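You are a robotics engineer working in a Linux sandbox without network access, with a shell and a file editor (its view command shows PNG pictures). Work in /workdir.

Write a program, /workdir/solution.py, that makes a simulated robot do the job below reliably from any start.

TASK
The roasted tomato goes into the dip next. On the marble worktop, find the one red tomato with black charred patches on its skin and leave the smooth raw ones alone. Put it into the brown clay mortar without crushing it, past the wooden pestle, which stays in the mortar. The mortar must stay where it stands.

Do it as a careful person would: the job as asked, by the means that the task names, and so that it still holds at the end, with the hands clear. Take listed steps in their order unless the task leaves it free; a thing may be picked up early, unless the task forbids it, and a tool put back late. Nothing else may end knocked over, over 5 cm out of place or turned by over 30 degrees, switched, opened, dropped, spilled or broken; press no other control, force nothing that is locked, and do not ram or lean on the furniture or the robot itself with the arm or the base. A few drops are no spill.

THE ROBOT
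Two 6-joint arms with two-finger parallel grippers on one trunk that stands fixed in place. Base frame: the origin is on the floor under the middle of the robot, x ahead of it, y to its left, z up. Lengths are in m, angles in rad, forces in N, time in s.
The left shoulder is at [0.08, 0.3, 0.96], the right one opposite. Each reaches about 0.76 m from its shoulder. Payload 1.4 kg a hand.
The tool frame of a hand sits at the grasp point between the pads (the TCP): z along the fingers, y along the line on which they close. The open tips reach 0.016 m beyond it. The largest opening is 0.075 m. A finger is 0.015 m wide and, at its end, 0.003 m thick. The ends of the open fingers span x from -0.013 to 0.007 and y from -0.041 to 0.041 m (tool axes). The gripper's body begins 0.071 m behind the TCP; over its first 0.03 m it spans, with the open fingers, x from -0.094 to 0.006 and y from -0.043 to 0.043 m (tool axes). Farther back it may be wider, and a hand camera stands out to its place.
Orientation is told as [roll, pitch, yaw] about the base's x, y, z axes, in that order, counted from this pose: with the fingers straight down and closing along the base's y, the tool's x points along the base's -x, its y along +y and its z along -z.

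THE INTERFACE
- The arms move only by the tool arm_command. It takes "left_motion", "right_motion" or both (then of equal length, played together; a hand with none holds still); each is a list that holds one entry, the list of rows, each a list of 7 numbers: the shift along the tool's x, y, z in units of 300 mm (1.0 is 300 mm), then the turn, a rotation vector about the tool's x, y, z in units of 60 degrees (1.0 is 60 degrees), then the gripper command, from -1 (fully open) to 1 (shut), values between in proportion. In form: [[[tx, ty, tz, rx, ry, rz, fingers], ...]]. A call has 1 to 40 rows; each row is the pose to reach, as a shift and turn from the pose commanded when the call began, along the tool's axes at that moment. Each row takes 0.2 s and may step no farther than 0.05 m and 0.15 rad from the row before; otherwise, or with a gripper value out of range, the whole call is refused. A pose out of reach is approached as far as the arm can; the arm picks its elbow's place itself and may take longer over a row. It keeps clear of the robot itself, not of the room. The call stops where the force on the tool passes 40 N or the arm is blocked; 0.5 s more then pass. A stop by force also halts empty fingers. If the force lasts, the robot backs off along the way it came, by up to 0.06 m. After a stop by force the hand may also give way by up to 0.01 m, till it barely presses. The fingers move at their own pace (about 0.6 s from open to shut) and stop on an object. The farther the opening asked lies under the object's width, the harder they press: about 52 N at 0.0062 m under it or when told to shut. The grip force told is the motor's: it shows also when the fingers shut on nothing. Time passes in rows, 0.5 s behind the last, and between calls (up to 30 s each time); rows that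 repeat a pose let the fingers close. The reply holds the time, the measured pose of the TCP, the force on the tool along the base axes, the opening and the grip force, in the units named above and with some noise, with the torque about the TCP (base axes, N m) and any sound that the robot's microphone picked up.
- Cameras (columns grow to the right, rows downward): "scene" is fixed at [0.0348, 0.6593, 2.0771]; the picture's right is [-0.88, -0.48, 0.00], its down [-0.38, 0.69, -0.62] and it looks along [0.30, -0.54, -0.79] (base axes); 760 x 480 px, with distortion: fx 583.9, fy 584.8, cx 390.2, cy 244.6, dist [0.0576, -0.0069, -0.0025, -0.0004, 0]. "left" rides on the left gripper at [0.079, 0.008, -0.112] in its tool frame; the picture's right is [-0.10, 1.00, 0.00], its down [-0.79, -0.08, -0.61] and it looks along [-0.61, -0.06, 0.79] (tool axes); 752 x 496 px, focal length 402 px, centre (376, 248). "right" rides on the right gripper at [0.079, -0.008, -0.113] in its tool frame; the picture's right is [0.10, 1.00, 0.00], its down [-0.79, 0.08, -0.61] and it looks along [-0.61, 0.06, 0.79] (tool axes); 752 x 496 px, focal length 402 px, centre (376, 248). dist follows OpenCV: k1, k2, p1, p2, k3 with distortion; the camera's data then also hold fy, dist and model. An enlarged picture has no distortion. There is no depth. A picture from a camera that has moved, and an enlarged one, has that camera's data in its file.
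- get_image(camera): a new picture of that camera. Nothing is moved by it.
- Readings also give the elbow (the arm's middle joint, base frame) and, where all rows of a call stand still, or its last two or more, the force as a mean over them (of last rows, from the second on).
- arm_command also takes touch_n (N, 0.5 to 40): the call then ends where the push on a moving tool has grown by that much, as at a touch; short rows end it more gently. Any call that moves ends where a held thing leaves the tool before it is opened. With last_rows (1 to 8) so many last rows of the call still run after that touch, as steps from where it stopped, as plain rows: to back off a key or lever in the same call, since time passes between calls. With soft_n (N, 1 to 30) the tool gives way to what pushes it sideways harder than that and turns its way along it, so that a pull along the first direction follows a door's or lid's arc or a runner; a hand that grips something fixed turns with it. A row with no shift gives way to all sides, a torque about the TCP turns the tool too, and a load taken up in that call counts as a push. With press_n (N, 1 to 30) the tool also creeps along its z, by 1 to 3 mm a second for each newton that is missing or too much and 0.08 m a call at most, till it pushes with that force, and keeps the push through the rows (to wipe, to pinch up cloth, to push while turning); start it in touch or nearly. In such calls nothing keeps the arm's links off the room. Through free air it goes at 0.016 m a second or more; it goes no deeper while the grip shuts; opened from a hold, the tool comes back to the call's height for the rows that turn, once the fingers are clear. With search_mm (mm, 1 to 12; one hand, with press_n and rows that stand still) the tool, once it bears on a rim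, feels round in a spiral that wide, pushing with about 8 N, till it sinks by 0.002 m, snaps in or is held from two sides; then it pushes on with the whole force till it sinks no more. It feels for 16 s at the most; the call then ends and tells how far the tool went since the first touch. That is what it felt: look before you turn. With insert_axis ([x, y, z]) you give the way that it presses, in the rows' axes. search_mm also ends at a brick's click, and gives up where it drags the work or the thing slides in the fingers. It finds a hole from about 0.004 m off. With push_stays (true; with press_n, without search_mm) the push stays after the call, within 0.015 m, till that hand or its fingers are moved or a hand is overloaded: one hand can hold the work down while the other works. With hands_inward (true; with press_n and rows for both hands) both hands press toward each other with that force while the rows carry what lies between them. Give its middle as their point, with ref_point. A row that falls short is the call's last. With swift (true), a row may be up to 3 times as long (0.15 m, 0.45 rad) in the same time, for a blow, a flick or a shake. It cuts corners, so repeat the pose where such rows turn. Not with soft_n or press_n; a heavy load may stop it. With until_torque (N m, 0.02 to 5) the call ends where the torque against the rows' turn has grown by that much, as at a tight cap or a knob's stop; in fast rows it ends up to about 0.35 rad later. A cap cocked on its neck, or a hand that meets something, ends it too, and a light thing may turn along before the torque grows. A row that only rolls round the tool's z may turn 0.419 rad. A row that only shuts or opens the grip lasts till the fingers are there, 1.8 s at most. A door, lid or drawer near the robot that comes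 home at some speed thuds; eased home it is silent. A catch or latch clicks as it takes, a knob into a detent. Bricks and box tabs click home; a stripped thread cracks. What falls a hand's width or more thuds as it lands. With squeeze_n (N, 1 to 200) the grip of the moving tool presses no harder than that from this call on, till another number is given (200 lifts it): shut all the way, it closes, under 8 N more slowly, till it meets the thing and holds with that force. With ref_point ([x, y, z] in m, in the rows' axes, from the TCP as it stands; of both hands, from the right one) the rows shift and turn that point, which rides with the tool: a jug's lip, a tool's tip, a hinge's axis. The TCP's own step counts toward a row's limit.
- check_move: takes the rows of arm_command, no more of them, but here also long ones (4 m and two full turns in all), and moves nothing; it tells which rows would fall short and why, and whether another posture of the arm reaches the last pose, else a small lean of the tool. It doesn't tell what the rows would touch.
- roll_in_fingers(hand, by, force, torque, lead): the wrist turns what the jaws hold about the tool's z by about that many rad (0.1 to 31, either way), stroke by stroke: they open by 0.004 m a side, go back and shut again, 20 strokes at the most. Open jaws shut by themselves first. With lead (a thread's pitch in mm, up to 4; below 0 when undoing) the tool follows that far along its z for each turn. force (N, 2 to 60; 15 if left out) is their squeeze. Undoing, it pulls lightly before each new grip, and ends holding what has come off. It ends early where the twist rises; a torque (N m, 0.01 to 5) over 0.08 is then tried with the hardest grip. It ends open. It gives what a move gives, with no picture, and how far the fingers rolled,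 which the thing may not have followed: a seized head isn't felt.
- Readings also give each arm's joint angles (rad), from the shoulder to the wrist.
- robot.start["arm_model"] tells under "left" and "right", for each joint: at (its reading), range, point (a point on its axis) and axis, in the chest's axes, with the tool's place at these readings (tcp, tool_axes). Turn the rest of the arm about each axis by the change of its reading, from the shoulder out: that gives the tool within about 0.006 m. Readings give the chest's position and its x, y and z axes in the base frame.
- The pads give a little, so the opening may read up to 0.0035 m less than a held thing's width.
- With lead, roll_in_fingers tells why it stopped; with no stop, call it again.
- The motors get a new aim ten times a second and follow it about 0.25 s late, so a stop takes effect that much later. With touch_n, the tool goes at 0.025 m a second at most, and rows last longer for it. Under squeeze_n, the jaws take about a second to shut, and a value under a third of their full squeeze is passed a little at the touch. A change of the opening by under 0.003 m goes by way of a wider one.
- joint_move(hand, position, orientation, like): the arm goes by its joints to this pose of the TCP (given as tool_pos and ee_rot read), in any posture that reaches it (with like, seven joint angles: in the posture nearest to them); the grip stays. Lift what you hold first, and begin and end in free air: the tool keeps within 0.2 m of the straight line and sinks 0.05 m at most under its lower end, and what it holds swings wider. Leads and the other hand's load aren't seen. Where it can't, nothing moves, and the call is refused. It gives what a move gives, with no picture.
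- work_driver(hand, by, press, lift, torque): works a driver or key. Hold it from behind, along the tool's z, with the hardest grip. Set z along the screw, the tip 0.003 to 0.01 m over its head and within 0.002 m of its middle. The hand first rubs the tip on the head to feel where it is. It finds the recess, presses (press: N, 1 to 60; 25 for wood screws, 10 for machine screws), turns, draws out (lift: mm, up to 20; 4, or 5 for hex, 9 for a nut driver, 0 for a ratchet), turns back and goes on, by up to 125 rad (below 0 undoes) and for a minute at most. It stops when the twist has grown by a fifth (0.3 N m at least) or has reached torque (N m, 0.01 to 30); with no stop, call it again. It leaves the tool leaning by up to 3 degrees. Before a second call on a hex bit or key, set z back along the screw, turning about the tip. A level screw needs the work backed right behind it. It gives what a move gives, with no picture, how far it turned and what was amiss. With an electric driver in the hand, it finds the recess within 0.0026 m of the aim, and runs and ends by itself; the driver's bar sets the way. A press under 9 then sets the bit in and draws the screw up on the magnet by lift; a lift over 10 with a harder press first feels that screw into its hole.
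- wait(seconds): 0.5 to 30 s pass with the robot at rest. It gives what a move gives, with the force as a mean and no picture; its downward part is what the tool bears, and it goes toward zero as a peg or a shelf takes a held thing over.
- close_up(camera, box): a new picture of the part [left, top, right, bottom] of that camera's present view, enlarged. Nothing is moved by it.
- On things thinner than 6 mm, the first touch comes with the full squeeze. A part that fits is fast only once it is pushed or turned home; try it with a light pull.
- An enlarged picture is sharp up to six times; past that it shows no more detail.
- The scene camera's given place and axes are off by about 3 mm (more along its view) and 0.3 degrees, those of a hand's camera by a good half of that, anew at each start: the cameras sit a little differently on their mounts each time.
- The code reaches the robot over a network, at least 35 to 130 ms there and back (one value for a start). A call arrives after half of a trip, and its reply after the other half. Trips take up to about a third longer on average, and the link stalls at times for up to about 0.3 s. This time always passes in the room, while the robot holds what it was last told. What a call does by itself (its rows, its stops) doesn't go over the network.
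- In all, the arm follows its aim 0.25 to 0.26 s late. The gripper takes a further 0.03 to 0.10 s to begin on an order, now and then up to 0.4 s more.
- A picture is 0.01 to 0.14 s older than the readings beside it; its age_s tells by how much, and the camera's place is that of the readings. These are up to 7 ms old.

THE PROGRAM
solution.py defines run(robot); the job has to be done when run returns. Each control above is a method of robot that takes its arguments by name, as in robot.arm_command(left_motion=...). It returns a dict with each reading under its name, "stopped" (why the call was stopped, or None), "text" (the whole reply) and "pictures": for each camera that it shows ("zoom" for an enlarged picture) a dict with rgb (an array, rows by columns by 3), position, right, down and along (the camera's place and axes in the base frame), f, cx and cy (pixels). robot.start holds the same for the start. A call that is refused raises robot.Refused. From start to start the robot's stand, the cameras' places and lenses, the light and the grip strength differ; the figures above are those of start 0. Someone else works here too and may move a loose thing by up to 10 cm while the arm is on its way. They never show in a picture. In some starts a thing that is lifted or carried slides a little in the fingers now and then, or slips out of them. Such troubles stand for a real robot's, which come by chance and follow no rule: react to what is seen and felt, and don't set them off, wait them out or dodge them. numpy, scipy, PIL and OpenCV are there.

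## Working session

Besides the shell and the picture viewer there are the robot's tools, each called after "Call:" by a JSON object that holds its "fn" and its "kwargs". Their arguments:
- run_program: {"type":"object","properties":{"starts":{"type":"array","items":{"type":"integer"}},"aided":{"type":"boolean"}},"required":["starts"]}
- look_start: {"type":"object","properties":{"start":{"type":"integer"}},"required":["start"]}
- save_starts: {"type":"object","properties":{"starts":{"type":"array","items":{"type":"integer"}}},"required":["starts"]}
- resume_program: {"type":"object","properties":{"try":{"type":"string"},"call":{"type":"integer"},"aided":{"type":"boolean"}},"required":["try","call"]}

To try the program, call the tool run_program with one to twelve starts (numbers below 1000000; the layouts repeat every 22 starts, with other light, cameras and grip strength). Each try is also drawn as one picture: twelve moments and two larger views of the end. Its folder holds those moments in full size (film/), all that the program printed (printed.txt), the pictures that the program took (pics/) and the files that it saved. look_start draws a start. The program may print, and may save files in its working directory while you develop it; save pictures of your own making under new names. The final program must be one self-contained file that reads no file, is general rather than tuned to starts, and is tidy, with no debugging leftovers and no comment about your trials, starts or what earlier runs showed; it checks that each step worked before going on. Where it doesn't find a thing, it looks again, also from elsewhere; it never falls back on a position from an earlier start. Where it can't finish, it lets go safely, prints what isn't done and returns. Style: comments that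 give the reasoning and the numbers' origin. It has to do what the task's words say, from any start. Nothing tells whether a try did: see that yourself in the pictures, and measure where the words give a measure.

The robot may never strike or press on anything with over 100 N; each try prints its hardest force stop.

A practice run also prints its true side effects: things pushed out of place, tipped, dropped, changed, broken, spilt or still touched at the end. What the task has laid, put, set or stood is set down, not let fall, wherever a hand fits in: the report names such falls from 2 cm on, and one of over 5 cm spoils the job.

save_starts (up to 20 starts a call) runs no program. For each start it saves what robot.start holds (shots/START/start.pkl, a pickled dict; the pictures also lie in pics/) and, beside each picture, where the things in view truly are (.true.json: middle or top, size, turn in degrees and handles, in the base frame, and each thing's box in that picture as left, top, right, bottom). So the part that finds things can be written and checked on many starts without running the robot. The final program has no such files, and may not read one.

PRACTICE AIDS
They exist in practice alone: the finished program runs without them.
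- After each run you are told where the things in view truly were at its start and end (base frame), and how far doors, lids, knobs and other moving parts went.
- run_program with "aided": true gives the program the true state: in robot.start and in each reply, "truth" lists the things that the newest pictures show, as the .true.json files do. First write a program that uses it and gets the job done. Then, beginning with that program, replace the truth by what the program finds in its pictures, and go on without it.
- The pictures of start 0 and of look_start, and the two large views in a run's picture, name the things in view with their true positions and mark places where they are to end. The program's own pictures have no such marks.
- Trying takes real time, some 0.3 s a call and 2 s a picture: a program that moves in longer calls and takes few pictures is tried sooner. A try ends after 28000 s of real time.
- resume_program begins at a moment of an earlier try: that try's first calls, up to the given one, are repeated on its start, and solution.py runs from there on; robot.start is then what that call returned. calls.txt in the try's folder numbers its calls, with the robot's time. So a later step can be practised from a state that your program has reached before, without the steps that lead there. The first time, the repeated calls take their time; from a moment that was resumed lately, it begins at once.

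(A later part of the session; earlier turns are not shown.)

View /workdir/view/sheet0.png

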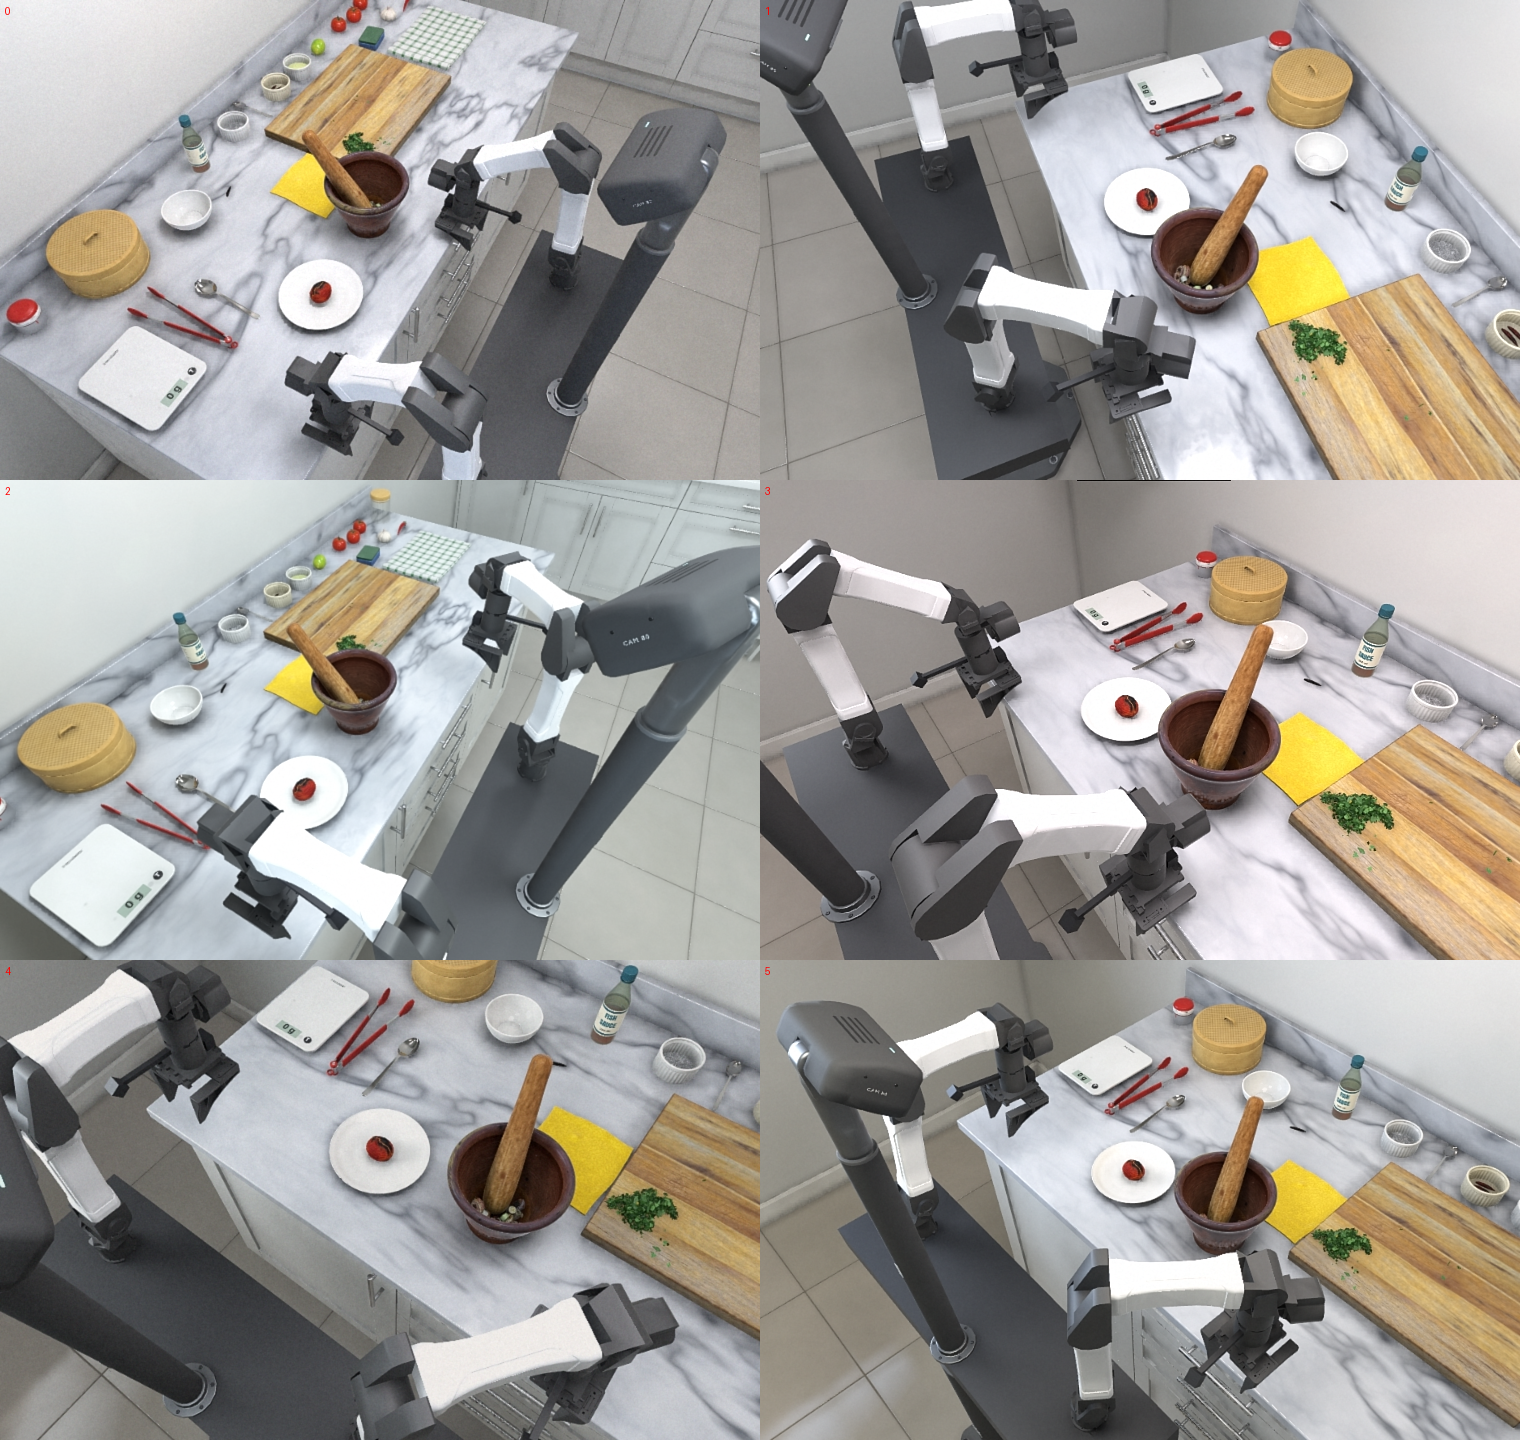

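```bash
cd /workdir; python3 - <<'E'
from PIL import Image,ImageDraw
import pickle,json,os
im=Image.new('RGB',(760*2,480*3))
for i,s in enumerate([6,12,29,38,14,20]):
    a=Image.open(f'/workdir/shots/{s}/pics/000_scene.png').convert('RGB'); ImageDraw.Draw(a).text((5,5),str(s),fill=(255,0,0))
    im.paste(a,(760*(i%2),480*(i//2)))
im.save(f'/workdir/view/sheetx.png')
for s in range(40):
    d=pickle.load(open(f'shots/{s}/start.pkl','rb'))
    t={o['name']:o for o in json.load(open(f'shots/{s}/pics/000_scene.true.json'))['things']}
    print(s,d['left_tool_pos'],d['left_ee_rot'],d['right_tool_pos'],d['right_ee_rot'],t['roasted tomato']['centre'])
E
```

```text
0 [0.3061, 0.3006, 0.8854] [-0.005, -0.002, 0.0] [0.3056, -0.3001, 0.8846] [0.007, -0.003, 0.0] [0.55, 0.059, 0.925]
1 [0.3061, 0.3028, 1.0332] [0.007, -0.004, 0.002] [0.2415, -0.4642, 1.0343] [-0.012, -0.023, -0.004] [0.5, 0.009, 0.925]
2 [0.3057, 0.2998, 1.0331] [0.0, -0.002, -0.005] [0.2365, -0.4627, 1.0347] [-0.009, 0.002, -0.005] [0.5, 0.059, 0.925]
3 [0.3029, 0.298, 0.8878] [-0.007, 0.01, -0.009] [0.3024, -0.3026, 0.8844] [-0.007, 0.014, 0.002] [0.55, 0.059, 0.925]
4 [0.3067, 0.3009, 1.0333] [0.002, -0.005, -0.005] [0.2366, -0.4634, 1.035] [-0.012, 0.0, -0.005] [0.5, 0.009, 0.925]
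5 [0.314, 0.298, 1.0335] [-0.003, -0.042, -0.009] [0.237, -0.4628, 1.0344] [-0.007, -0.001, -0.005] [0.5, 0.059, 0.925]
6 [0.305, 0.3018, 0.8859] [0.007, 0.002, -0.002] [0.3059, -0.298, 0.8844] [0.005, -0.002, 0.01] [0.55, 0.059, 0.925]
7 [0.3057, 0.3023, 1.0317] [0.006, 0.0, 0.0] [0.2374, -0.4637, 1.0348] [-0.014, -0.002, -0.002] [0.5, 0.009, 0.925]
8 [0.3052, 0.3026, 1.033] [0.007, 0.002, 0.0] [0.2375, -0.4637, 1.0349] [-0.012, -0.002, -0.003] [0.5, 0.059, 0.925]
9 [0.3058, 0.2982, 0.885] [-0.003, -0.002, -0.011] [0.3057, -0.2979, 0.8845] [0.007, -0.002, 0.009] [0.55, 0.059, 0.925]
10 [0.3079, 0.2998, 1.0329] [-0.009, -0.01, 0.002] [0.2383, -0.4604, 1.0343] [0.005, -0.007, -0.003] [0.5, 0.009, 0.925]
11 [0.3061, 0.3006, 1.0325] [-0.005, -0.002, 0.0] [0.2383, -0.4613, 1.0343] [0.002, -0.009, -0.005] [0.5, 0.059, 0.925]
12 [0.3055, 0.3021, 1.0328] [0.005, -0.002, 0.0] [0.2371, -0.4628, 1.0347] [-0.009, -0.002, -0.004] [0.5, 0.009, 0.925]
13 [0.3064, 0.3018, 1.0333] [0.009, -0.005, -0.003] [0.2364, -0.463, 1.0347] [-0.009, 0.002, -0.005] [0.5, 0.059, 0.925]
14 [0.3084, 0.3027, 1.0324] [0.008, -0.012, 0.003] [0.2377, -0.4614, 1.034] [0.0, -0.005, -0.002] [0.5, 0.059, 0.925]
15 [0.3059, 0.2999, 1.0335] [-0.009, -0.004, 0.0] [0.2381, -0.4605, 1.0343] [0.005, -0.006, -0.004] [0.5, 0.059, 0.925]
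16 [0.3056, 0.2999, 1.0331] [-0.007, -0.002, 0.0] [0.236, -0.4589, 1.0343] [0.012, 0.003, -0.005] [0.5, 0.059, 0.925]
17 [0.3026, 0.3003, 1.0326] [-0.007, 0.016, 0.0] [0.2345, -0.4612, 1.0343] [-0.002, 0.014, -0.009] [0.5, 0.059, 0.925]
18 [0.3069, 0.3024, 1.0332] [0.007, -0.007, 0.002] [0.2347, -0.4604, 1.034] [0.003, 0.011, -0.007] [0.5, 0.059, 0.925]
19 [0.3057, 0.3004, 1.0332] [-0.007, -0.002, 0.0] [0.238, -0.4612, 1.0344] [0.0, -0.007, -0.005] [0.5, 0.059, 0.925]
20 [0.3066, 0.3003, 1.0331] [-0.007, -0.007, 0.0] [0.2367, -0.4633, 1.0345] [-0.01, 0.002, -0.005] [0.5, 0.059, 0.925]
21 [0.3127, 0.3015, 1.0325] [0.007, -0.035, -0.002] [0.2362, -0.4602, 1.0338] [0.007, 0.004, -0.005] [0.5, 0.059, 0.925]
22 [0.3056, 0.302, 0.8848] [0.003, 0.0, 0.0] [0.306, -0.2999, 0.8846] [0.007, -0.003, 0.0] [0.55, 0.059, 0.925]
23 [0.3063, 0.2988, 1.0334] [-0.007, -0.005, -0.005] [0.2401, -0.4659, 1.0345] [-0.023, -0.015, -0.004] [0.5, 0.009, 0.925]
24 [0.3055, 0.3026, 1.0332] [0.007, -0.002, 0.0] [0.2364, -0.4627, 1.0344] [-0.009, 0.002, -0.005] [0.5, 0.059, 0.925]
25 [0.303, 0.3026, 0.8883] [0.007, 0.007, -0.001] [0.3026, -0.3023, 0.8844] [-0.007, 0.012, 0.002] [0.55, 0.059, 0.925]
26 [0.3067, 0.3023, 1.0329] [0.007, -0.005, -0.002] [0.2369, -0.463, 1.0349] [-0.009, -0.002, -0.005] [0.5, 0.009, 0.925]
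27 [0.3141, 0.3031, 1.0329] [0.011, -0.04, 0.004] [0.2372, -0.4629, 1.0342] [-0.007, -0.002, -0.005] [0.5, 0.059, 0.925]
28 [0.3045, 0.3019, 0.8851] [0.007, 0.005, -0.001] [0.3057, -0.3, 0.8845] [0.007, -0.002, 0.001] [0.55, 0.059, 0.925]
29 [0.3057, 0.2998, 1.032] [0.005, 0.0, -0.009] [0.2377, -0.4643, 1.035] [-0.016, -0.002, -0.004] [0.5, 0.009, 0.925]
30 [0.3054, 0.3, 1.0326] [-0.009, 0.004, 0.0] [0.2385, -0.4619, 1.0344] [-0.002, -0.011, -0.004] [0.5, 0.059, 0.925]
31 [0.3058, 0.303, 0.8853] [0.009, -0.002, 0.002] [0.3057, -0.2999, 0.8847] [0.009, -0.001, 0.0] [0.55, 0.059, 0.925]
32 [0.308, 0.3003, 1.0331] [0.007, -0.012, -0.009] [0.2365, -0.4625, 1.0342] [-0.007, 0.003, -0.005] [0.5, 0.009, 0.925]
33 [0.3061, 0.3021, 1.0327] [0.005, -0.002, 0.0] [0.2367, -0.4633, 1.0349] [-0.012, 0.0, -0.005] [0.5, 0.059, 0.925]
34 [0.3056, 0.298, 1.0329] [-0.007, 0.0, -0.01] [0.2369, -0.4634, 1.0345] [-0.01, -0.002, -0.003] [0.5, 0.009, 0.925]
35 [0.3061, 0.3025, 1.0336] [0.009, -0.005, 0.0] [0.2379, -0.461, 1.0342] [0.002, -0.007, -0.005] [0.5, 0.059, 0.925]
36 [0.3087, 0.2976, 1.0329] [-0.007, -0.014, -0.009] [0.2372, -0.4625, 1.0345] [-0.007, -0.002, -0.003] [0.5, 0.059, 0.925]
37 [0.3059, 0.2999, 1.0332] [-0.01, -0.003, 0.0] [0.2368, -0.4622, 1.0344] [-0.007, 0.002, -0.003] [0.5, 0.059, 0.925]
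38 [0.2365, 0.4628, 1.0345] [0.008, 0.002, 0.005] [0.2357, -0.459, 1.0352] [0.009, 0.002, -0.007] [0.5, 0.059, 0.925]
39 [0.3029, 0.3002, 1.0324] [-0.007, 0.016, 0.0] [0.2379, -0.4604, 1.0341] [0.005, -0.005, -0.005] [0.5, 0.059, 0.925]
```

View /workdir/view/sheetx.png

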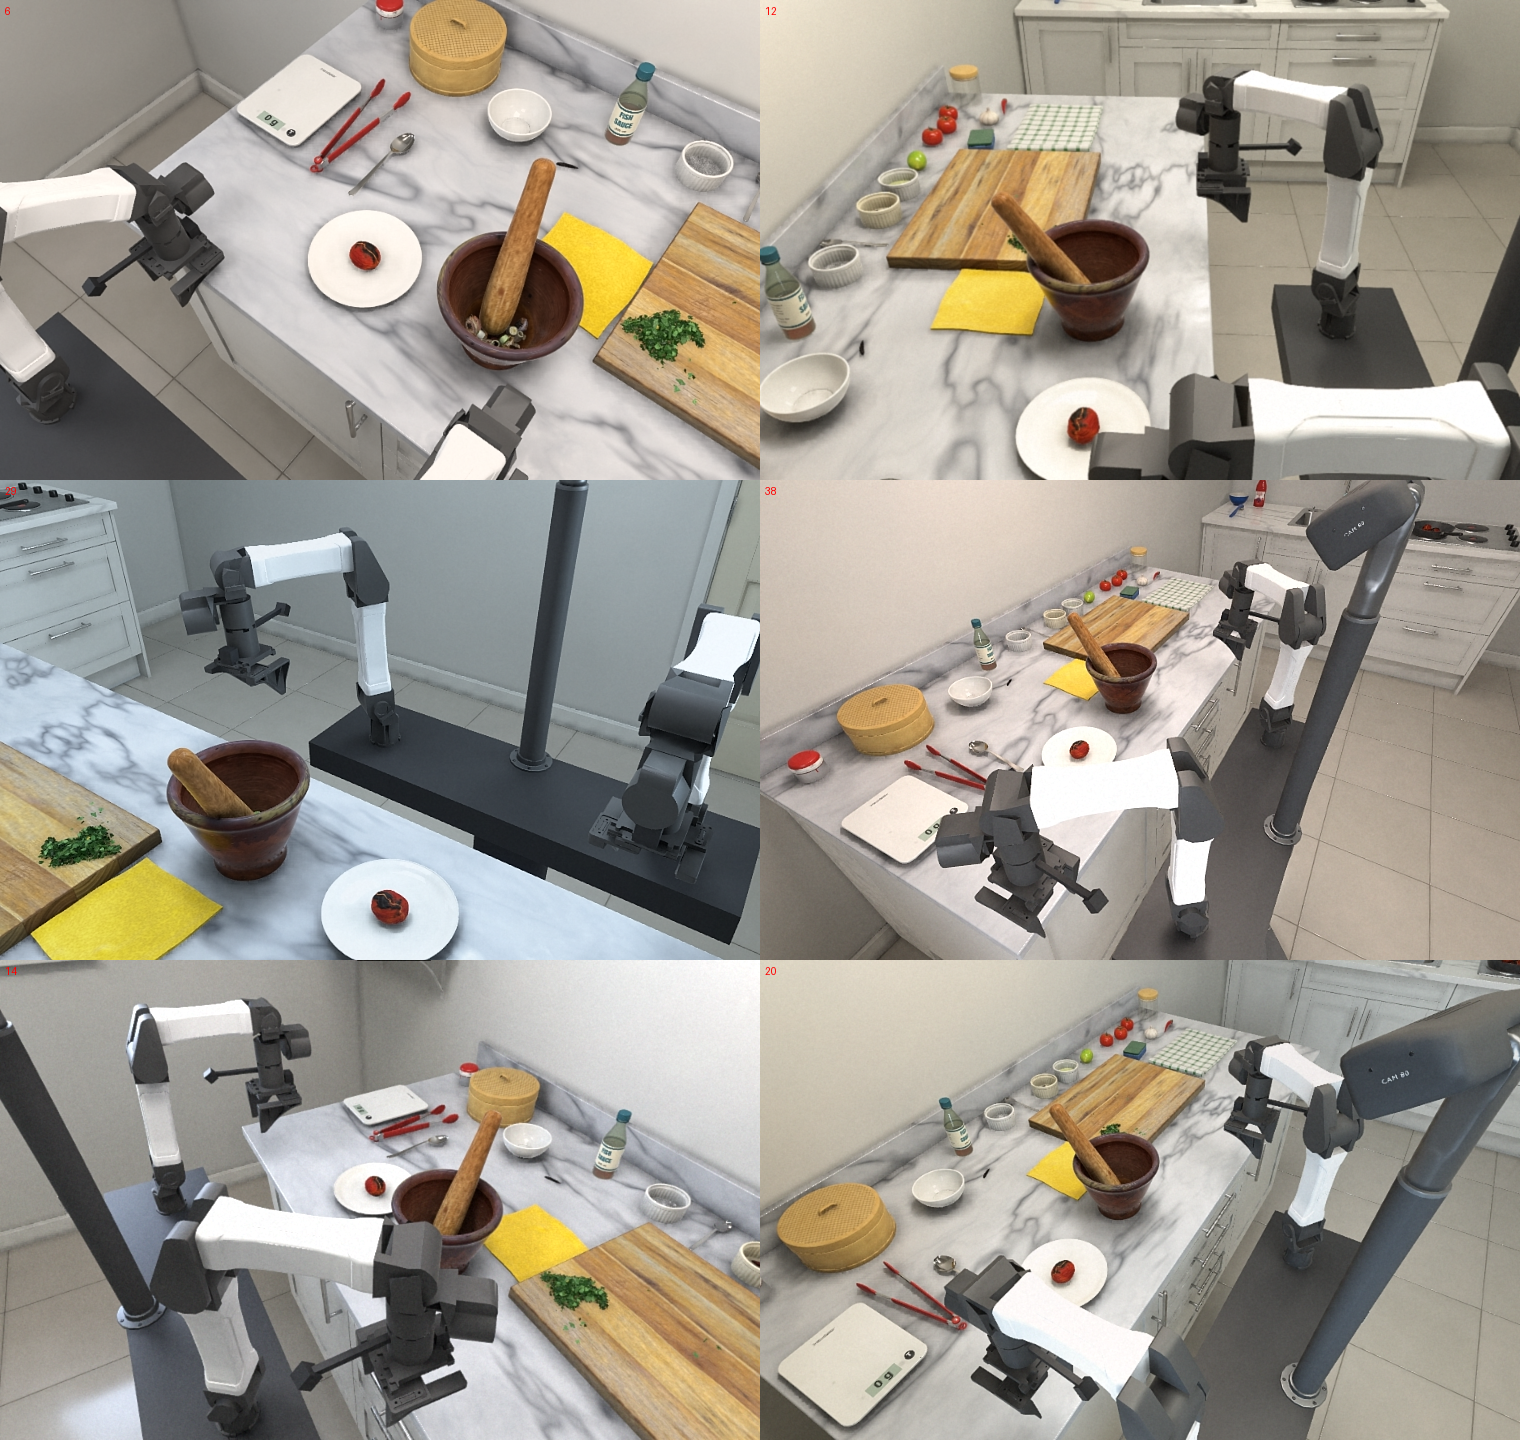

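```bash
cd /workdir; cat > dev/base.py <<'E'
import numpy as np, cv2, pickle
from scipy.spatial.transform import Rotation as Rot
DOWN=np.diag([-1.,1.,-1.])
def rv(v): return Rot.from_rotvec(v).as_matrix()
def lg(R): return Rot.from_matrix(R).as_rotvec()
def unit(v): v=np.asarray(v,float); return v/np.linalg.norm(v)
def from_rpy(a): return Rot.from_euler('xyz',a).as_matrix()@DOWN
def to_rpy(R): return Rot.from_matrix(R@DOWN).as_euler('xyz')
def aim(az,tilt,roll=0.): return rv([0,0,az])@rv([0,-tilt,0])@DOWN@rv([0,0,roll])
class Kin:
    def __init__(s,start,side):
        m=start['arm_model'][side]; s.use=[0,1,3,4,5,6]
        C=np.array(start['chest axes']).T; c=np.array(start['chest position'])
        s.q0=np.array(m['at'])[s.use]; s.rng=np.array(m['range'])[s.use]
        s.pt=np.array(m['point'])[s.use]@C.T+c; s.ax=np.array([unit(a) for a in np.array(m['axis'])[s.use]])@C.T
        s.p0=C@np.array(m['tcp'])+c; s.R0=Rot.from_matrix(C@np.array(m['tool_axes']).T).as_matrix()
    def fk(s,q):
        R=np.eye(3);t=np.zeros(3);P=[];A=[]
        for a,p,d in zip(s.ax,s.pt,q-s.q0):
            P.append(R@p+t);A.append(R@a)
            r=cv2.Rodrigues(a*d)[0]; t=t+R@(p-r@p); R=R@r
        return R@s.p0+t,R@s.R0,np.array(P),np.array(A)
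    def ik(s,p,R,q=None):
        q=(s.q0 if q is None else q).copy()
        for i in range(60):
            a,B,P,A=s.fk(q)
            e=np.r_[p-a,0.2*cv2.Rodrigues(R@B.T)[0].ravel()]
            if np.linalg.norm(e)<2e-4: return q
            J=np.r_[np.cross(A,a-P).T,0.2*A.T]
            d=np.linalg.solve(J.T@J+1e-4*np.eye(6),J.T@e)
            q=np.clip(q+d*min(1,0.4/np.abs(d).max()),s.rng[:,0],s.rng[:,1])
        return None
class Arm:
    def __init__(s,robot,side,log):
        s.r=robot;s.side=side;s.log=log;s.last=robot.start;s.kin=Kin(robot.start,side) if 'arm_model' in robot.start else None
        s.p,s.R=s.pose();s.g=-1.
    def pose(s): return np.array(s.last[s.side+'_tool_pos']),from_rpy(s.last[s.side+'_ee_rot'])
    def go(s,way,g=None,step=0.035,turn=0.12,hold=0,**kw):
        if g is not None: s.g=g
        rows=[];p0,R0=s.p,s.R
        for p,R in way:
            p=np.array(p,float);w=lg(R0.T@R);n=max(1,int(np.ceil(max(np.linalg.norm(p-p0)/step,np.linalg.norm(w)/turn))))
            for i in range(1,n+1): rows.append((p0+(p-p0)*i/n,R0@rv(w*i/n)))
            p0,R0=p,R
        rows+= [rows[-1]]*hold
        while rows:
            part,rows=rows[:40],rows[40:]
            m=[[*map(float,s.R.T@(p-s.p)/0.3),*map(float,lg(s.R.T@R)/np.radians(60)),float(s.g)] for p,R in part]
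            s.last=s.r.arm_command(**{s.side+'_motion':[m]},**kw); s.p,s.R=part[-1]
            a,B=s.pose();L=s.last
            print('t',L['clock'],'cmd',s.p.round(3),'err mm',((a-s.p)*1e3).round(1),'deg',np.degrees(lg(B@s.R.T)).round(1),'F',L[s.side+'_wrist_force'],'w',L[s.side+'_grip_width'],L[s.side+'_gripper_force'],L['stopped'],list(L['pictures']))
            s.log.append(('move',s.p,s.R,plain(L)))
        return s.last
def plain(L):
    d={k:L[k] for k in L if k!='pictures'}
    d['pictures']={c:{k:p[k] for k in p} for c,p in L.get('pictures',{}).items()}
    return d
def project(c,P):
    P=np.atleast_2d(P)-c['position']; z=P@c['along']; x=P@c['right']/z; y=P@c['down']/z
    if c.get('dist') is not None:
        k1,k2,p1,p2,k3=c['dist'];r=x*x+y*y;g=1+r*(k1+r*(k2+r*k3))
        x,y=x*g+2*p1*x*y+p2*(r+2*x*x),y*g+p1*(r+2*y*y)+2*p2*x*y
    return np.c_[c['f']*x+c['cx'],c.get('fy',c['f'])*y+c['cy']]
def zoom(robot,c,P,rad):
    u,v=project(c,P)[0];h=c['f']*rad/((P-c['position'])@c['along']);H,W=c['rgb'].shape[:2]
    return robot.close_up(camera='scene',box=[int(max(0,u-h)),int(max(0,v-h)),int(min(W,u+h)),int(min(H,v+h))])
E
cat > dev/e1.py <<'E'
def run(robot):
    log=[];A=Arm(robot,'right',log);c=robot.start['pictures']['scene']
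    T={o['name']:o for o in robot.start['truth']}
    tom=np.array(T['roasted tomato']['centre']);mor=np.array(T['clay mortar']['centre'])
    def keep(n,r): log.append((n,A.p,A.R,plain(r))); return r
    r=keep('zt',zoom(robot,c,tom,0.06)); print(r['text'],{k:(v if k!='rgb' else v.shape) for k,v in r['pictures']['zoom'].items()},list(r))
    keep('zm',zoom(robot,c,mor+[0.02,0,0.06],0.2))
    P=np.array([0.5,-0.42,1.25])
    r=A.go([(np.array([0.25,-0.42,1.12]),aim(-0.3,0.3))]);print(r['text'])
    P=np.array([0.45,-0.42,1.25])
    v=unit(P-[0.08,-0.02,0]-c['position']);z=unit(np.array([1,-0.5,0.3]));z=unit(z-v*(z@v));y=v;x=np.cross(y,z)
    R=np.c_[x,y,z]
    for roll in (0,-45,-90,-135,-180):
        RR=R@rv([0,0,-np.radians(roll)])
        q=A.kin.ik(P,RR);print(roll,q)
        if q is None: continue
        A.go([(P,RR)],hold=1)
        keep('g%d'%roll,zoom(robot,c,P+RR@[-0.02,0,-0.11],0.17))
    A.go([(P,aim(-0.2,1.2))])
    for p,R in [([0.33,-0.25,1.15],aim(0.2,0.9)),(mor+[-0.07,-0.02,0.17],aim(0.25,0.9)),(mor+[-0.045,-0.015,0.12],aim(0.25,0.7)),([0.36,-0.2,1.15],aim(0.3,0.9)),([0.36,-0.03,1.12],aim(0.7,0.9)),(tom+[-0.03,-0.03,0.1],aim(0.68,0.75))]:
        print(A.kin.ik(np.array(p),R))
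        A.go([(p,R)],hold=1);print(A.last['right_joint angles'])
        keep('h',robot.get_image(camera='right'))
    keep('s',robot.get_image(camera='scene'))
    pickle.dump(log,open('log.pkl','wb'))
E
cat dev/base.py dev/e1.py > solution.py
cd dev; python3 - <<'E'
from base import *
d=pickle.load(open('../shots/24/start.pkl','rb'));K=Kin(d,'right');c=d['pictures']['scene']
P=np.array([0.45,-0.42,1.25])
v=unit(P-[0.08,-0.02,0]-c['position']);z=unit(np.array([1,-0.5,0.3]));z=unit(z-v*(z@v));y=v;x=np.cross(y,z)
R=np.c_[x,y,z];print(R,project(c,[P,P-0.25*z]))
for roll in (0,-45,-90,-135,-180): print(K.ik(P,R@rv([0,0,-np.radians(roll)])))
p,R,PP,A=K.fk(K.q0);print((PP-p)@R,A@R,np.linalg.norm(np.diff(PP,axis=0),axis=1))
E
```

```text
[[-0.25812847  0.63515587  0.72797439]
 [-0.82140794  0.2523818  -0.51146107]
 [-0.50858499 -0.72998661  0.45657514]] [[579.95319837 233.77567191]
 [414.7429208  304.6261842 ]]
[ 0.00450359 -0.17776489  2.23976682 -1.05298455  2.11152017 -1.27563227]
[-0.06680362 -0.2878497   2.25185934 -0.93396277  2.05072028 -0.4473524 ]
[-0.18872743 -0.34135949  2.30659056 -0.90724821  1.94531623  0.40530832]
[-0.27625207 -0.29869914  2.37689585 -1.00532398  1.86875581  1.23542176]
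[-0.26905932 -0.18253117  2.41499881 -1.16073233  1.87500082  2.01739315]
[[ 1.77181538e-01  1.62611097e-01  1.14423922e-01]
 [ 1.60974531e-01  1.50567526e-01  7.35977618e-02]
 [ 1.56355331e-01  1.44705577e-01 -1.90270009e-01]
 [-4.37250923e-02 -4.34940386e-04 -2.40271653e-01]
 [-7.60764680e-02 -2.32316406e-02 -1.66329047e-01]
 [-4.39947733e-02 -2.66219547e-05 -1.30971559e-01]] [[ 1.52543097e-03 -8.30469468e-03 -9.99964352e-01]
 [-5.86032077e-01  8.10251994e-01 -7.62311865e-03]
 [-5.86032077e-01  8.10251994e-01 -7.62311865e-03]
 [-5.86032077e-01  8.10251994e-01 -7.62311865e-03]
 [ 8.10275227e-01  5.86049531e-01  6.90875149e-05]
 [ 2.55133824e-05 -4.30478978e-06  1.00000000e+00]] [0.04554657 0.26397329 0.25218666 0.08386781 0.05308352]
```

Call:
{"fn": "run_program", "kwargs": {"starts": [24], "aided": true}}

```text
start 24: the program ran to its end; ended at 30 s after 27 calls; force stops 0; side effects: none; picture: runs/003_start24/film.png
truly, at the start (base frame, m): roasted tomato middle [0.5, 0.059, 0.925], turned -90.0 degrees; clay mortar middle [0.52, -0.2, 0.981], turned -90.0 degrees; side plate middle [0.5, 0.06, 0.91], turned -90.0 degrees; kitchen scale tare button middle [0.634, 0.36, 0.919], slid to -0.0 (shut 0.0, open 0.002); top drawer middle [0.547, -0.4, 0.779], slid to 0.0 (shut 0.0, open 0.475); tongs middle [0.736, 0.285, 0.915], turned 2.0 degrees; wooden pestle middle [0.579, -0.173, 1.058], turned -168.0 degrees; kitchen scale middle [0.72, 0.415, 0.909], turned -90.0 degrees
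truly, at the end (base frame, m): roasted tomato middle [0.5, 0.059, 0.925], turned -90.0 degrees; clay mortar middle [0.522, -0.2, 0.981], turned -89.0 degrees; side plate middle [0.5, 0.06, 0.91], turned -90.0 degrees; wooden pestle middle [0.581, -0.172, 1.057], turned -166.0 degrees; kitchen scale tare button middle [0.634, 0.36, 0.919], slid to -0.0 (shut 0.0, open 0.002); tongs middle [0.736, 0.285, 0.915], turned 2.0 degrees; spoon middle [0.69, 0.175, 0.909], turned -2.0 degrees; kitchen scale middle [0.72, 0.415, 0.909], turned -90.0 degrees
truly, parts that move: kitchen scale tare button slides from 0 (shut) to 2 (open) mm: -0 at the start, -0 to -0 on the way, -0 at the end; top drawer slides from 0 (shut) to 475 (open) mm: 0 at the start, 0 to 0 on the way, 0 at the end; second drawer slides from 0 (shut) to 475 (open) mm: 0 at the start, 0 to 0 on the way, 0 at the end
  1.25] err mm [   7.2   13.  -127.1] deg [ 1.9 14.3 14.1] F [-0.2, -0.6, 3.1] w 0.0751 0.0 None []
-45 [-0.06680362 -0.2878497   2.25185934 -0.93396277  2.05072028 -0.4473524 ]
t 7.4 cmd [ 0.45 -0.42  1.25] err mm [   9.    13.6 -136.3] deg [ 1.6 15.6 14.2] F [0.4, 1.8, -3.1] w 0.0751 0.1 None []
-90 [-0.18872743 -0.34135949  2.30659056 -0.90724821  1.94531623  0.40530832]
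t 9.7 cmd [ 0.45 -0.42  1.25] err mm [   9.    14.3 -128.3] deg [ 1.5 14.7 14.4] F [0.5, -0.8, 3.5] w 0.0751 0.0 None []
-135 [-0.27625207 -0.29869914  2.37689585 -1.00532398  1.86875581  1.23542176]
t 12.1 cmd [ 0.45 -0.42  1.25] err mm [   9.4   13.4 -126.3] deg [ 1.5 14.5 14.1] F [-0.5, 0.5, 2.6] w 0.0751 0.0 None []
-180 [-0.26905932 -0.18253117  2.41499881 -1.16073233  1.87500082  2.01739315]
t 14.4 cmd [ 0.45 -0.42  1.25] err mm [   9.2   14.1 -127.1] deg [-0.9 15.6 13.8] F [-0.6, -0.2, 1.7] w 0.0751 0.1 None []
t 18.9 cmd [ 0.45 -0.42  1.25] err mm [   8.4   15.3 -130.5] deg [ 0.1 15.5 13.4] F [-2.3, 0.5, -3.2] w 0.0751 0.0 None []
[ 0.17252218 -0.46197725  1.69526629  1.00852597  1.54873752 -0.01678669]
t 21.1 cmd [ 0.33 -0.25  1.15] err mm [-49.8 -24.  -87.2] deg [-0.4 15.3 13.6] F [2.3, -0.5, 2.5] w 0.0751 0.1 None []
[-0.075, -0.499, 0.0, 1.932, 1.152, 1.22, -0.377]
[ 0.18575445 -0.03386686  1.38817873  0.888275    1.5205247  -0.04003395]
t 22.9 cmd [ 0.45  -0.22   1.151] err mm [ -68.2    5.8 -124.8] deg [-0.3 16.4 13.6] F [-5.2, -2.1, -2.9] w 0.0751 0.0 None []
[0.157, -0.134, 0.0, 1.843, 0.843, 1.309, -0.208]
[ 0.1920306   0.18465326  1.24525333  1.01240556  1.53349455 -0.04443457]
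t 24.2 cmd [ 0.475 -0.215  1.101] err mm [-88.9  -2.9 -97.1] deg [-1.5 13.2 11.1] F [-13.4, -4.3, 10.8] w 0.0748 0.0 None []
[0.194, -0.005, 0.0, 1.759, 0.937, 1.414, -0.195]
[ 0.33228268 -0.32514141  1.62282726  0.94412617  1.59605273  0.01997723]
t 25.9 cmd [ 0.36 -0.2   1.15] err mm [-62.3 -18.4 -95. ] deg [-0.4 15.6 13.4] F [2.6, 1.8, 2.5] w 0.0751 0.0 None []
[0.182, -0.431, 0.0, 1.943, 1.031, 1.288, -0.218]
[ 0.74410245 -0.06142839  1.54749895  0.75592107  1.60530782  0.02732773]
t 27.8 cmd [ 0.36 -0.03  1.12] err mm [-109.9  -26.6  -91. ] deg [-0.5 16.3 13.6] F [-0.1, -2.1, -0.8] w 0.0751 0.1 None []
[0.775, -0.304, 0.0, 2.007, 0.754, 1.325, 0.016]
[ 0.67561344  0.49193354  1.16697335  0.73243224  1.56779719 -0.00331834]
t 29.8 cmd [0.47  0.029 1.025] err mm [-161.5   -7.5  -99.3] deg [ 0.2 15.7 13.5] F [-6.1, -7.5, 5.8] w 0.0748 0.1 None []
[0.824, 0.208, 0.0, 1.88, 0.499, 1.365, 0.042]
```

```bash
cd /workdir; ls runs/003_start24 runs/003_start24/pics; cat runs/003_start24/calls.txt | cut -c1-200 | head -12; head -c 4500 runs/003_start24/printed.txt
```

```text
runs/003_start24:
calls.txt
film
film.png
log.pkl
pics
printed.txt
solution.py

runs/003_start24/pics:
000_left.json
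000_left.png
000_right.json
000_right.png
000_scene.json
000_scene.png
001_zoom.json
001_zoom.png
002_zoom.json
002_zoom.png
006_zoom.json
006_zoom.png
008_zoom.json
008_zoom.png
010_zoom.json
010_zoom.png
013_zoom.json
013_zoom.png
015_zoom.json
015_zoom.png
019_right.json
019_right.png
021_right.json
021_right.png
024_right.json
024_right.png
026_right.json
026_right.png
028_right.json
028_right.png
031_right.json
031_right.png
032_scene.json
032_scene.png
1 0.1 s close_up
2 0.2 s close_up
3 1.1 s arm_command
4 5.1 s arm_command
5 5.2 s close_up
6 7.4 s arm_command
7 7.5 s close_up
8 9.7 s arm_command
9 9.8 s close_up
10 12.1 s arm_command
11 12.2 s close_up
12 14.4 s arm_command
9.43 times; it has an f, cx and cy of its own {'position': array([-0.0533, -0.5682,  1.7365]), 'right': array([ 0.7144, -0.6997,  0.    ]), 'down': array([-0.5196, -0.5305, -0.6697]), 'along': array([ 0.4686,  0.4784, -0.7426]), 'f': 4637.0, 'cx': 556.0, 'cy': 550.6, 'age_s': 0.082, 'rgb': (479, 760, 3)} ['stopped', 'text', '9.43 times; it has an f, cx and cy of its own', 'truth', 'pictures']
t 1.1 cmd [ 0.25 -0.42  1.12] err mm [-13.  -38.  -80.9] deg [ 2.1 15.6 14.9] F [0.1, -1.2, 0.4] w 0.0751 0.1 None []
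clock: 1.1
left_tool_pos: [0.3055, 0.3028, 1.0332]
left_ee_rot: [0.009, -0.002, 0.002]
left_wrist_force: [0.3, 0.5, -0.4]
left_wrist_torque: [-0.01, -0.02, -0.01]
left_grip_width: 0.0751
left_gripper_force: 0.1
left_joint angles: [-0.005, 0.084, 0.0, 1.525, 1.531, 1.58, -0.003]
left_elbow: [0.102, 0.2999, 1.2229]
right_tool_pos: [0.237, -0.458, 1.0391]
right_ee_rot: [-0.01, -0.026, -0.037]
right_wrist_force: [0.1, -1.2, 0.4]
right_wrist_torque: [0.01, 0.0, 0.09]
right_grip_width: 0.0751
right_gripper_force: 0.1
right_joint angles: [-0.63, 0.002, 0.0, 1.585, 1.531, 1.564, -0.593]
right_elbow: [0.0761, -0.3122, 1.224]
right hand out of reach, approached as far as the arm can: row 1 (row 1: joint 4 at its end (1 is at the shoulder); short by 0.013 m and 0.052 rad)
right joints allow a turn about the tool's z of: [2.443, -1.047]
chest position: [0.0, 0.0, 0.9599]
chest axes: [[1.0, 0.0, 0.0], [0.0, 1.0, 0.0], [0.0, 0.0, 1.0]]
0 [ 0.00450359 -0.17776489  2.23976682 -1.05298455  2.11152017 -1.27563227]
t 5.1 cmd [ 0.45 -0.42  1.25] err mm [   7.2   13.  -127.1] deg [ 1.9 14.3 14.1] F [-0.2, -0.6, 3.1] w 0.0751 0.0 None []
-45 [-0.06680362 -0.2878497   2.25185934 -0.93396277  2.05072028 -0.4473524 ]
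t 7.4 cmd [ 0.45 -0.42  1.25] err mm [   9.    13.6 -136.3] deg [ 1.6 15.6 14.2] F [0.4, 1.8, -3.1] w 0.0751 0.1 None []
-90 [-0.18872743 -0.34135949  2.30659056 -0.90724821  1.94531623  0.40530832]
t 9.7 cmd [ 0.45 -0.42  1.25] err mm [   9.    14.3 -128.3] deg [ 1.5 14.7 14.4] F [0.5, -0.8, 3.5] w 0.0751 0.0 None []
-135 [-0.27625207 -0.29869914  2.37689585 -1.00532398  1.86875581  1.23542176]
t 12.1 cmd [ 0.45 -0.42  1.25] err mm [   9.4   13.4 -126.3] deg [ 1.5 14.5 14.1] F [-0.5, 0.5, 2.6] w 0.0751 0.0 None []
-180 [-0.26905932 -0.18253117  2.41499881 -1.16073233  1.87500082  2.01739315]
t 14.4 cmd [ 0.45 -0.42  1.25] err mm [   9.2   14.1 -127.1] deg [-0.9 15.6 13.8] F [-0.6, -0.2, 1.7] w 0.0751 0.1 None []
t 18.9 cmd [ 0.45 -0.42  1.25] err mm [   8.4   15.3 -130.5] deg [ 0.1 15.5 13.4] F [-2.3, 0.5, -3.2] w 0.0751 0.0 None []
[ 0.17252218 -0.46197725  1.69526629  1.00852597  1.54873752 -0.01678669]
t 21.1 cmd [ 0.33 -0.25  1.15] err mm [-49.8 -24.  -87.2] deg [-0.4 15.3 13.6] F [2.3, -0.5, 2.5] w 0.0751 0.1 None []
[-0.075, -0.499, 0.0, 1.932, 1.152, 1.22, -0.377]
[ 0.18575445 -0.03386686  1.38817873  0.888275    1.5205247  -0.04003395]
t 22.9 cmd [ 0.45  -0.22   1.151] err mm [ -68.2    5.8 -124.8] deg [-0.3 16.4 13.6] F [-5.2, -2.1, -2.9] w 0.0751 0.0 None []
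[0.157, -0.134, 0.0, 1.843, 0.843, 1.309, -0.208]
[ 0.1920306   0.18465326  1.24525333  1.01240556  1.53349455 -0.04443457]
t 24.2 cmd [ 0.475 -0.215  1.101] err mm [-88.9  -2.9 -97.1] deg [-1.5 13.2 11.1] F [-13.4, -4.3, 10.8] w 0.0748 0.0 None []
[0.194, -0.005, 0.0, 1.759, 0.937, 1.414, -0.195]
[ 0.33228268 -0.32514141  1.62282726  0.94412617  1.59605273  0.01997723]
t 25.9 cmd [ 0.36 -0.2   1.15] err mm [-62.3 -18.4 -95. ] deg [-0.4 15.6 13.4] F [2.6, 1.8, 2.5] w 0.0751 0.0 None []
[0.182, -0.431, 0.0, 1.943, 1.031, 1.288, -0.218]
[ 0.74410245 -0.06142839  1.54749895  0.75592107  1.60530782  0.02732773]
t 27.8 cmd [ 0.36 -0.03  1.12] err mm [-109.9  -26.6  -91. ] deg [-0.5 16.3 13.6] F [-0.1, -2.1, -0.8] w 0.0751 0.1 None []
[0.775, -0.304, 0.0, 2.007, 0.754, 1.325, 0.016]
[ 0.67561344  0.49193354  1.16697335  0.73243224  1.56779719 -0.00331834]
t 29.8 cmd [0.47  0.029 1.025] err mm [-161.5   -7.5  -99.3] deg [ 0.2 15.7 13.5] F [-6.1, -7.5, 5.8] w 0.0748 0.1 None []
[0.824, 0.208, 0.0, 1.88, 0.499, 1.365, 0.042]
```

View /workdir/runs/003_start24/film.png

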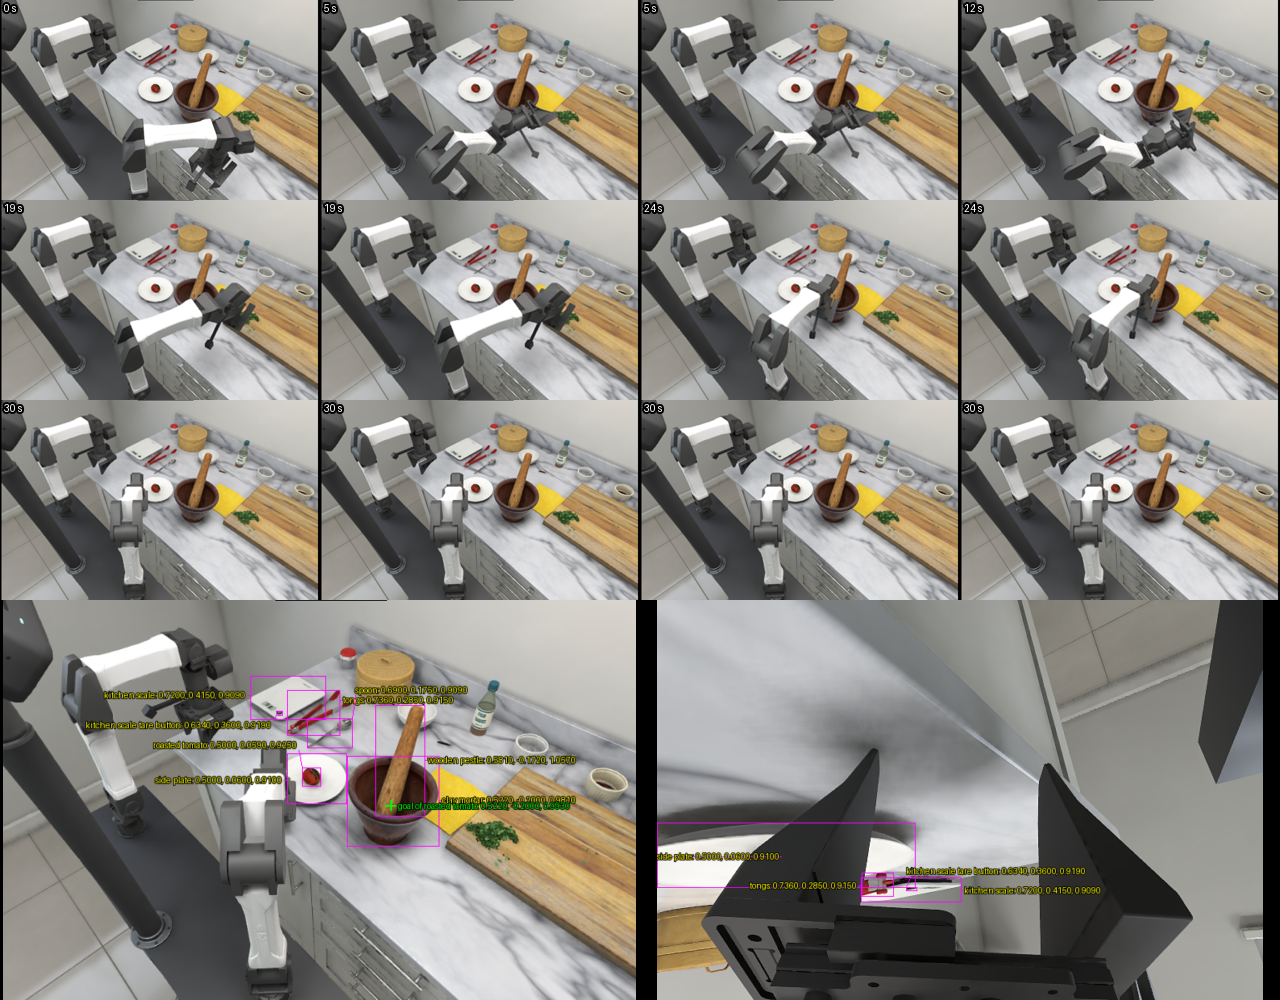

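```bash
cd /workdir; cat > dev/sheet.py <<'E'
import sys
from PIL import Image,ImageDraw
out,cols,sc=sys.argv[1],int(sys.argv[2]),float(sys.argv[3]);fs=sys.argv[4:]
ims=[Image.open(f).convert('RGB') for f in fs];ims=[i.resize((int(i.width*sc),int(i.height*sc)),Image.LANCZOS) for i in ims]
w=max(i.width for i in ims);h=max(i.height for i in ims)
S=Image.new('RGB',(w*cols,h*((len(ims)+cols-1)//cols)))
for k,(i,f) in enumerate(zip(ims,fs)):
    ImageDraw.Draw(i).text((4,4),f.replace('runs/','').replace('/pics','')[-40:],fill=(0,0,255));S.paste(i,(w*(k%cols),h*(k//cols)))
S.save(out)
E
python3 dev/sheet.py view/a.png 2 1 runs/003_start24/pics/{001_zoom,002_zoom,006_zoom,010_zoom}.png; cat runs/003_start24/pics/002_zoom.json; python3 -c "
import pickle
L=pickle.load(open('runs/003_start24/log.pkl','rb'));print(L[0][3]['text']);print([ (l[3]['text'],list(l[3])) for l in L if l[0]=='h'][0])"
```

```text
{"position": [-0.0533, -0.5682, 1.7365], "right": [0.7144, -0.6997, 0.0], "down": [-0.5196, -0.5305, -0.6697], "along": [0.4686, 0.4784, -0.7426], "f": 1171.2, "cx": 181.8, "cy": 285.3, "age_s": 0.068}9.43 times; it has an f, cx and cy of its own
('taken', ['stopped', 'text', 'taken', 'truth', 'pictures'])
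```

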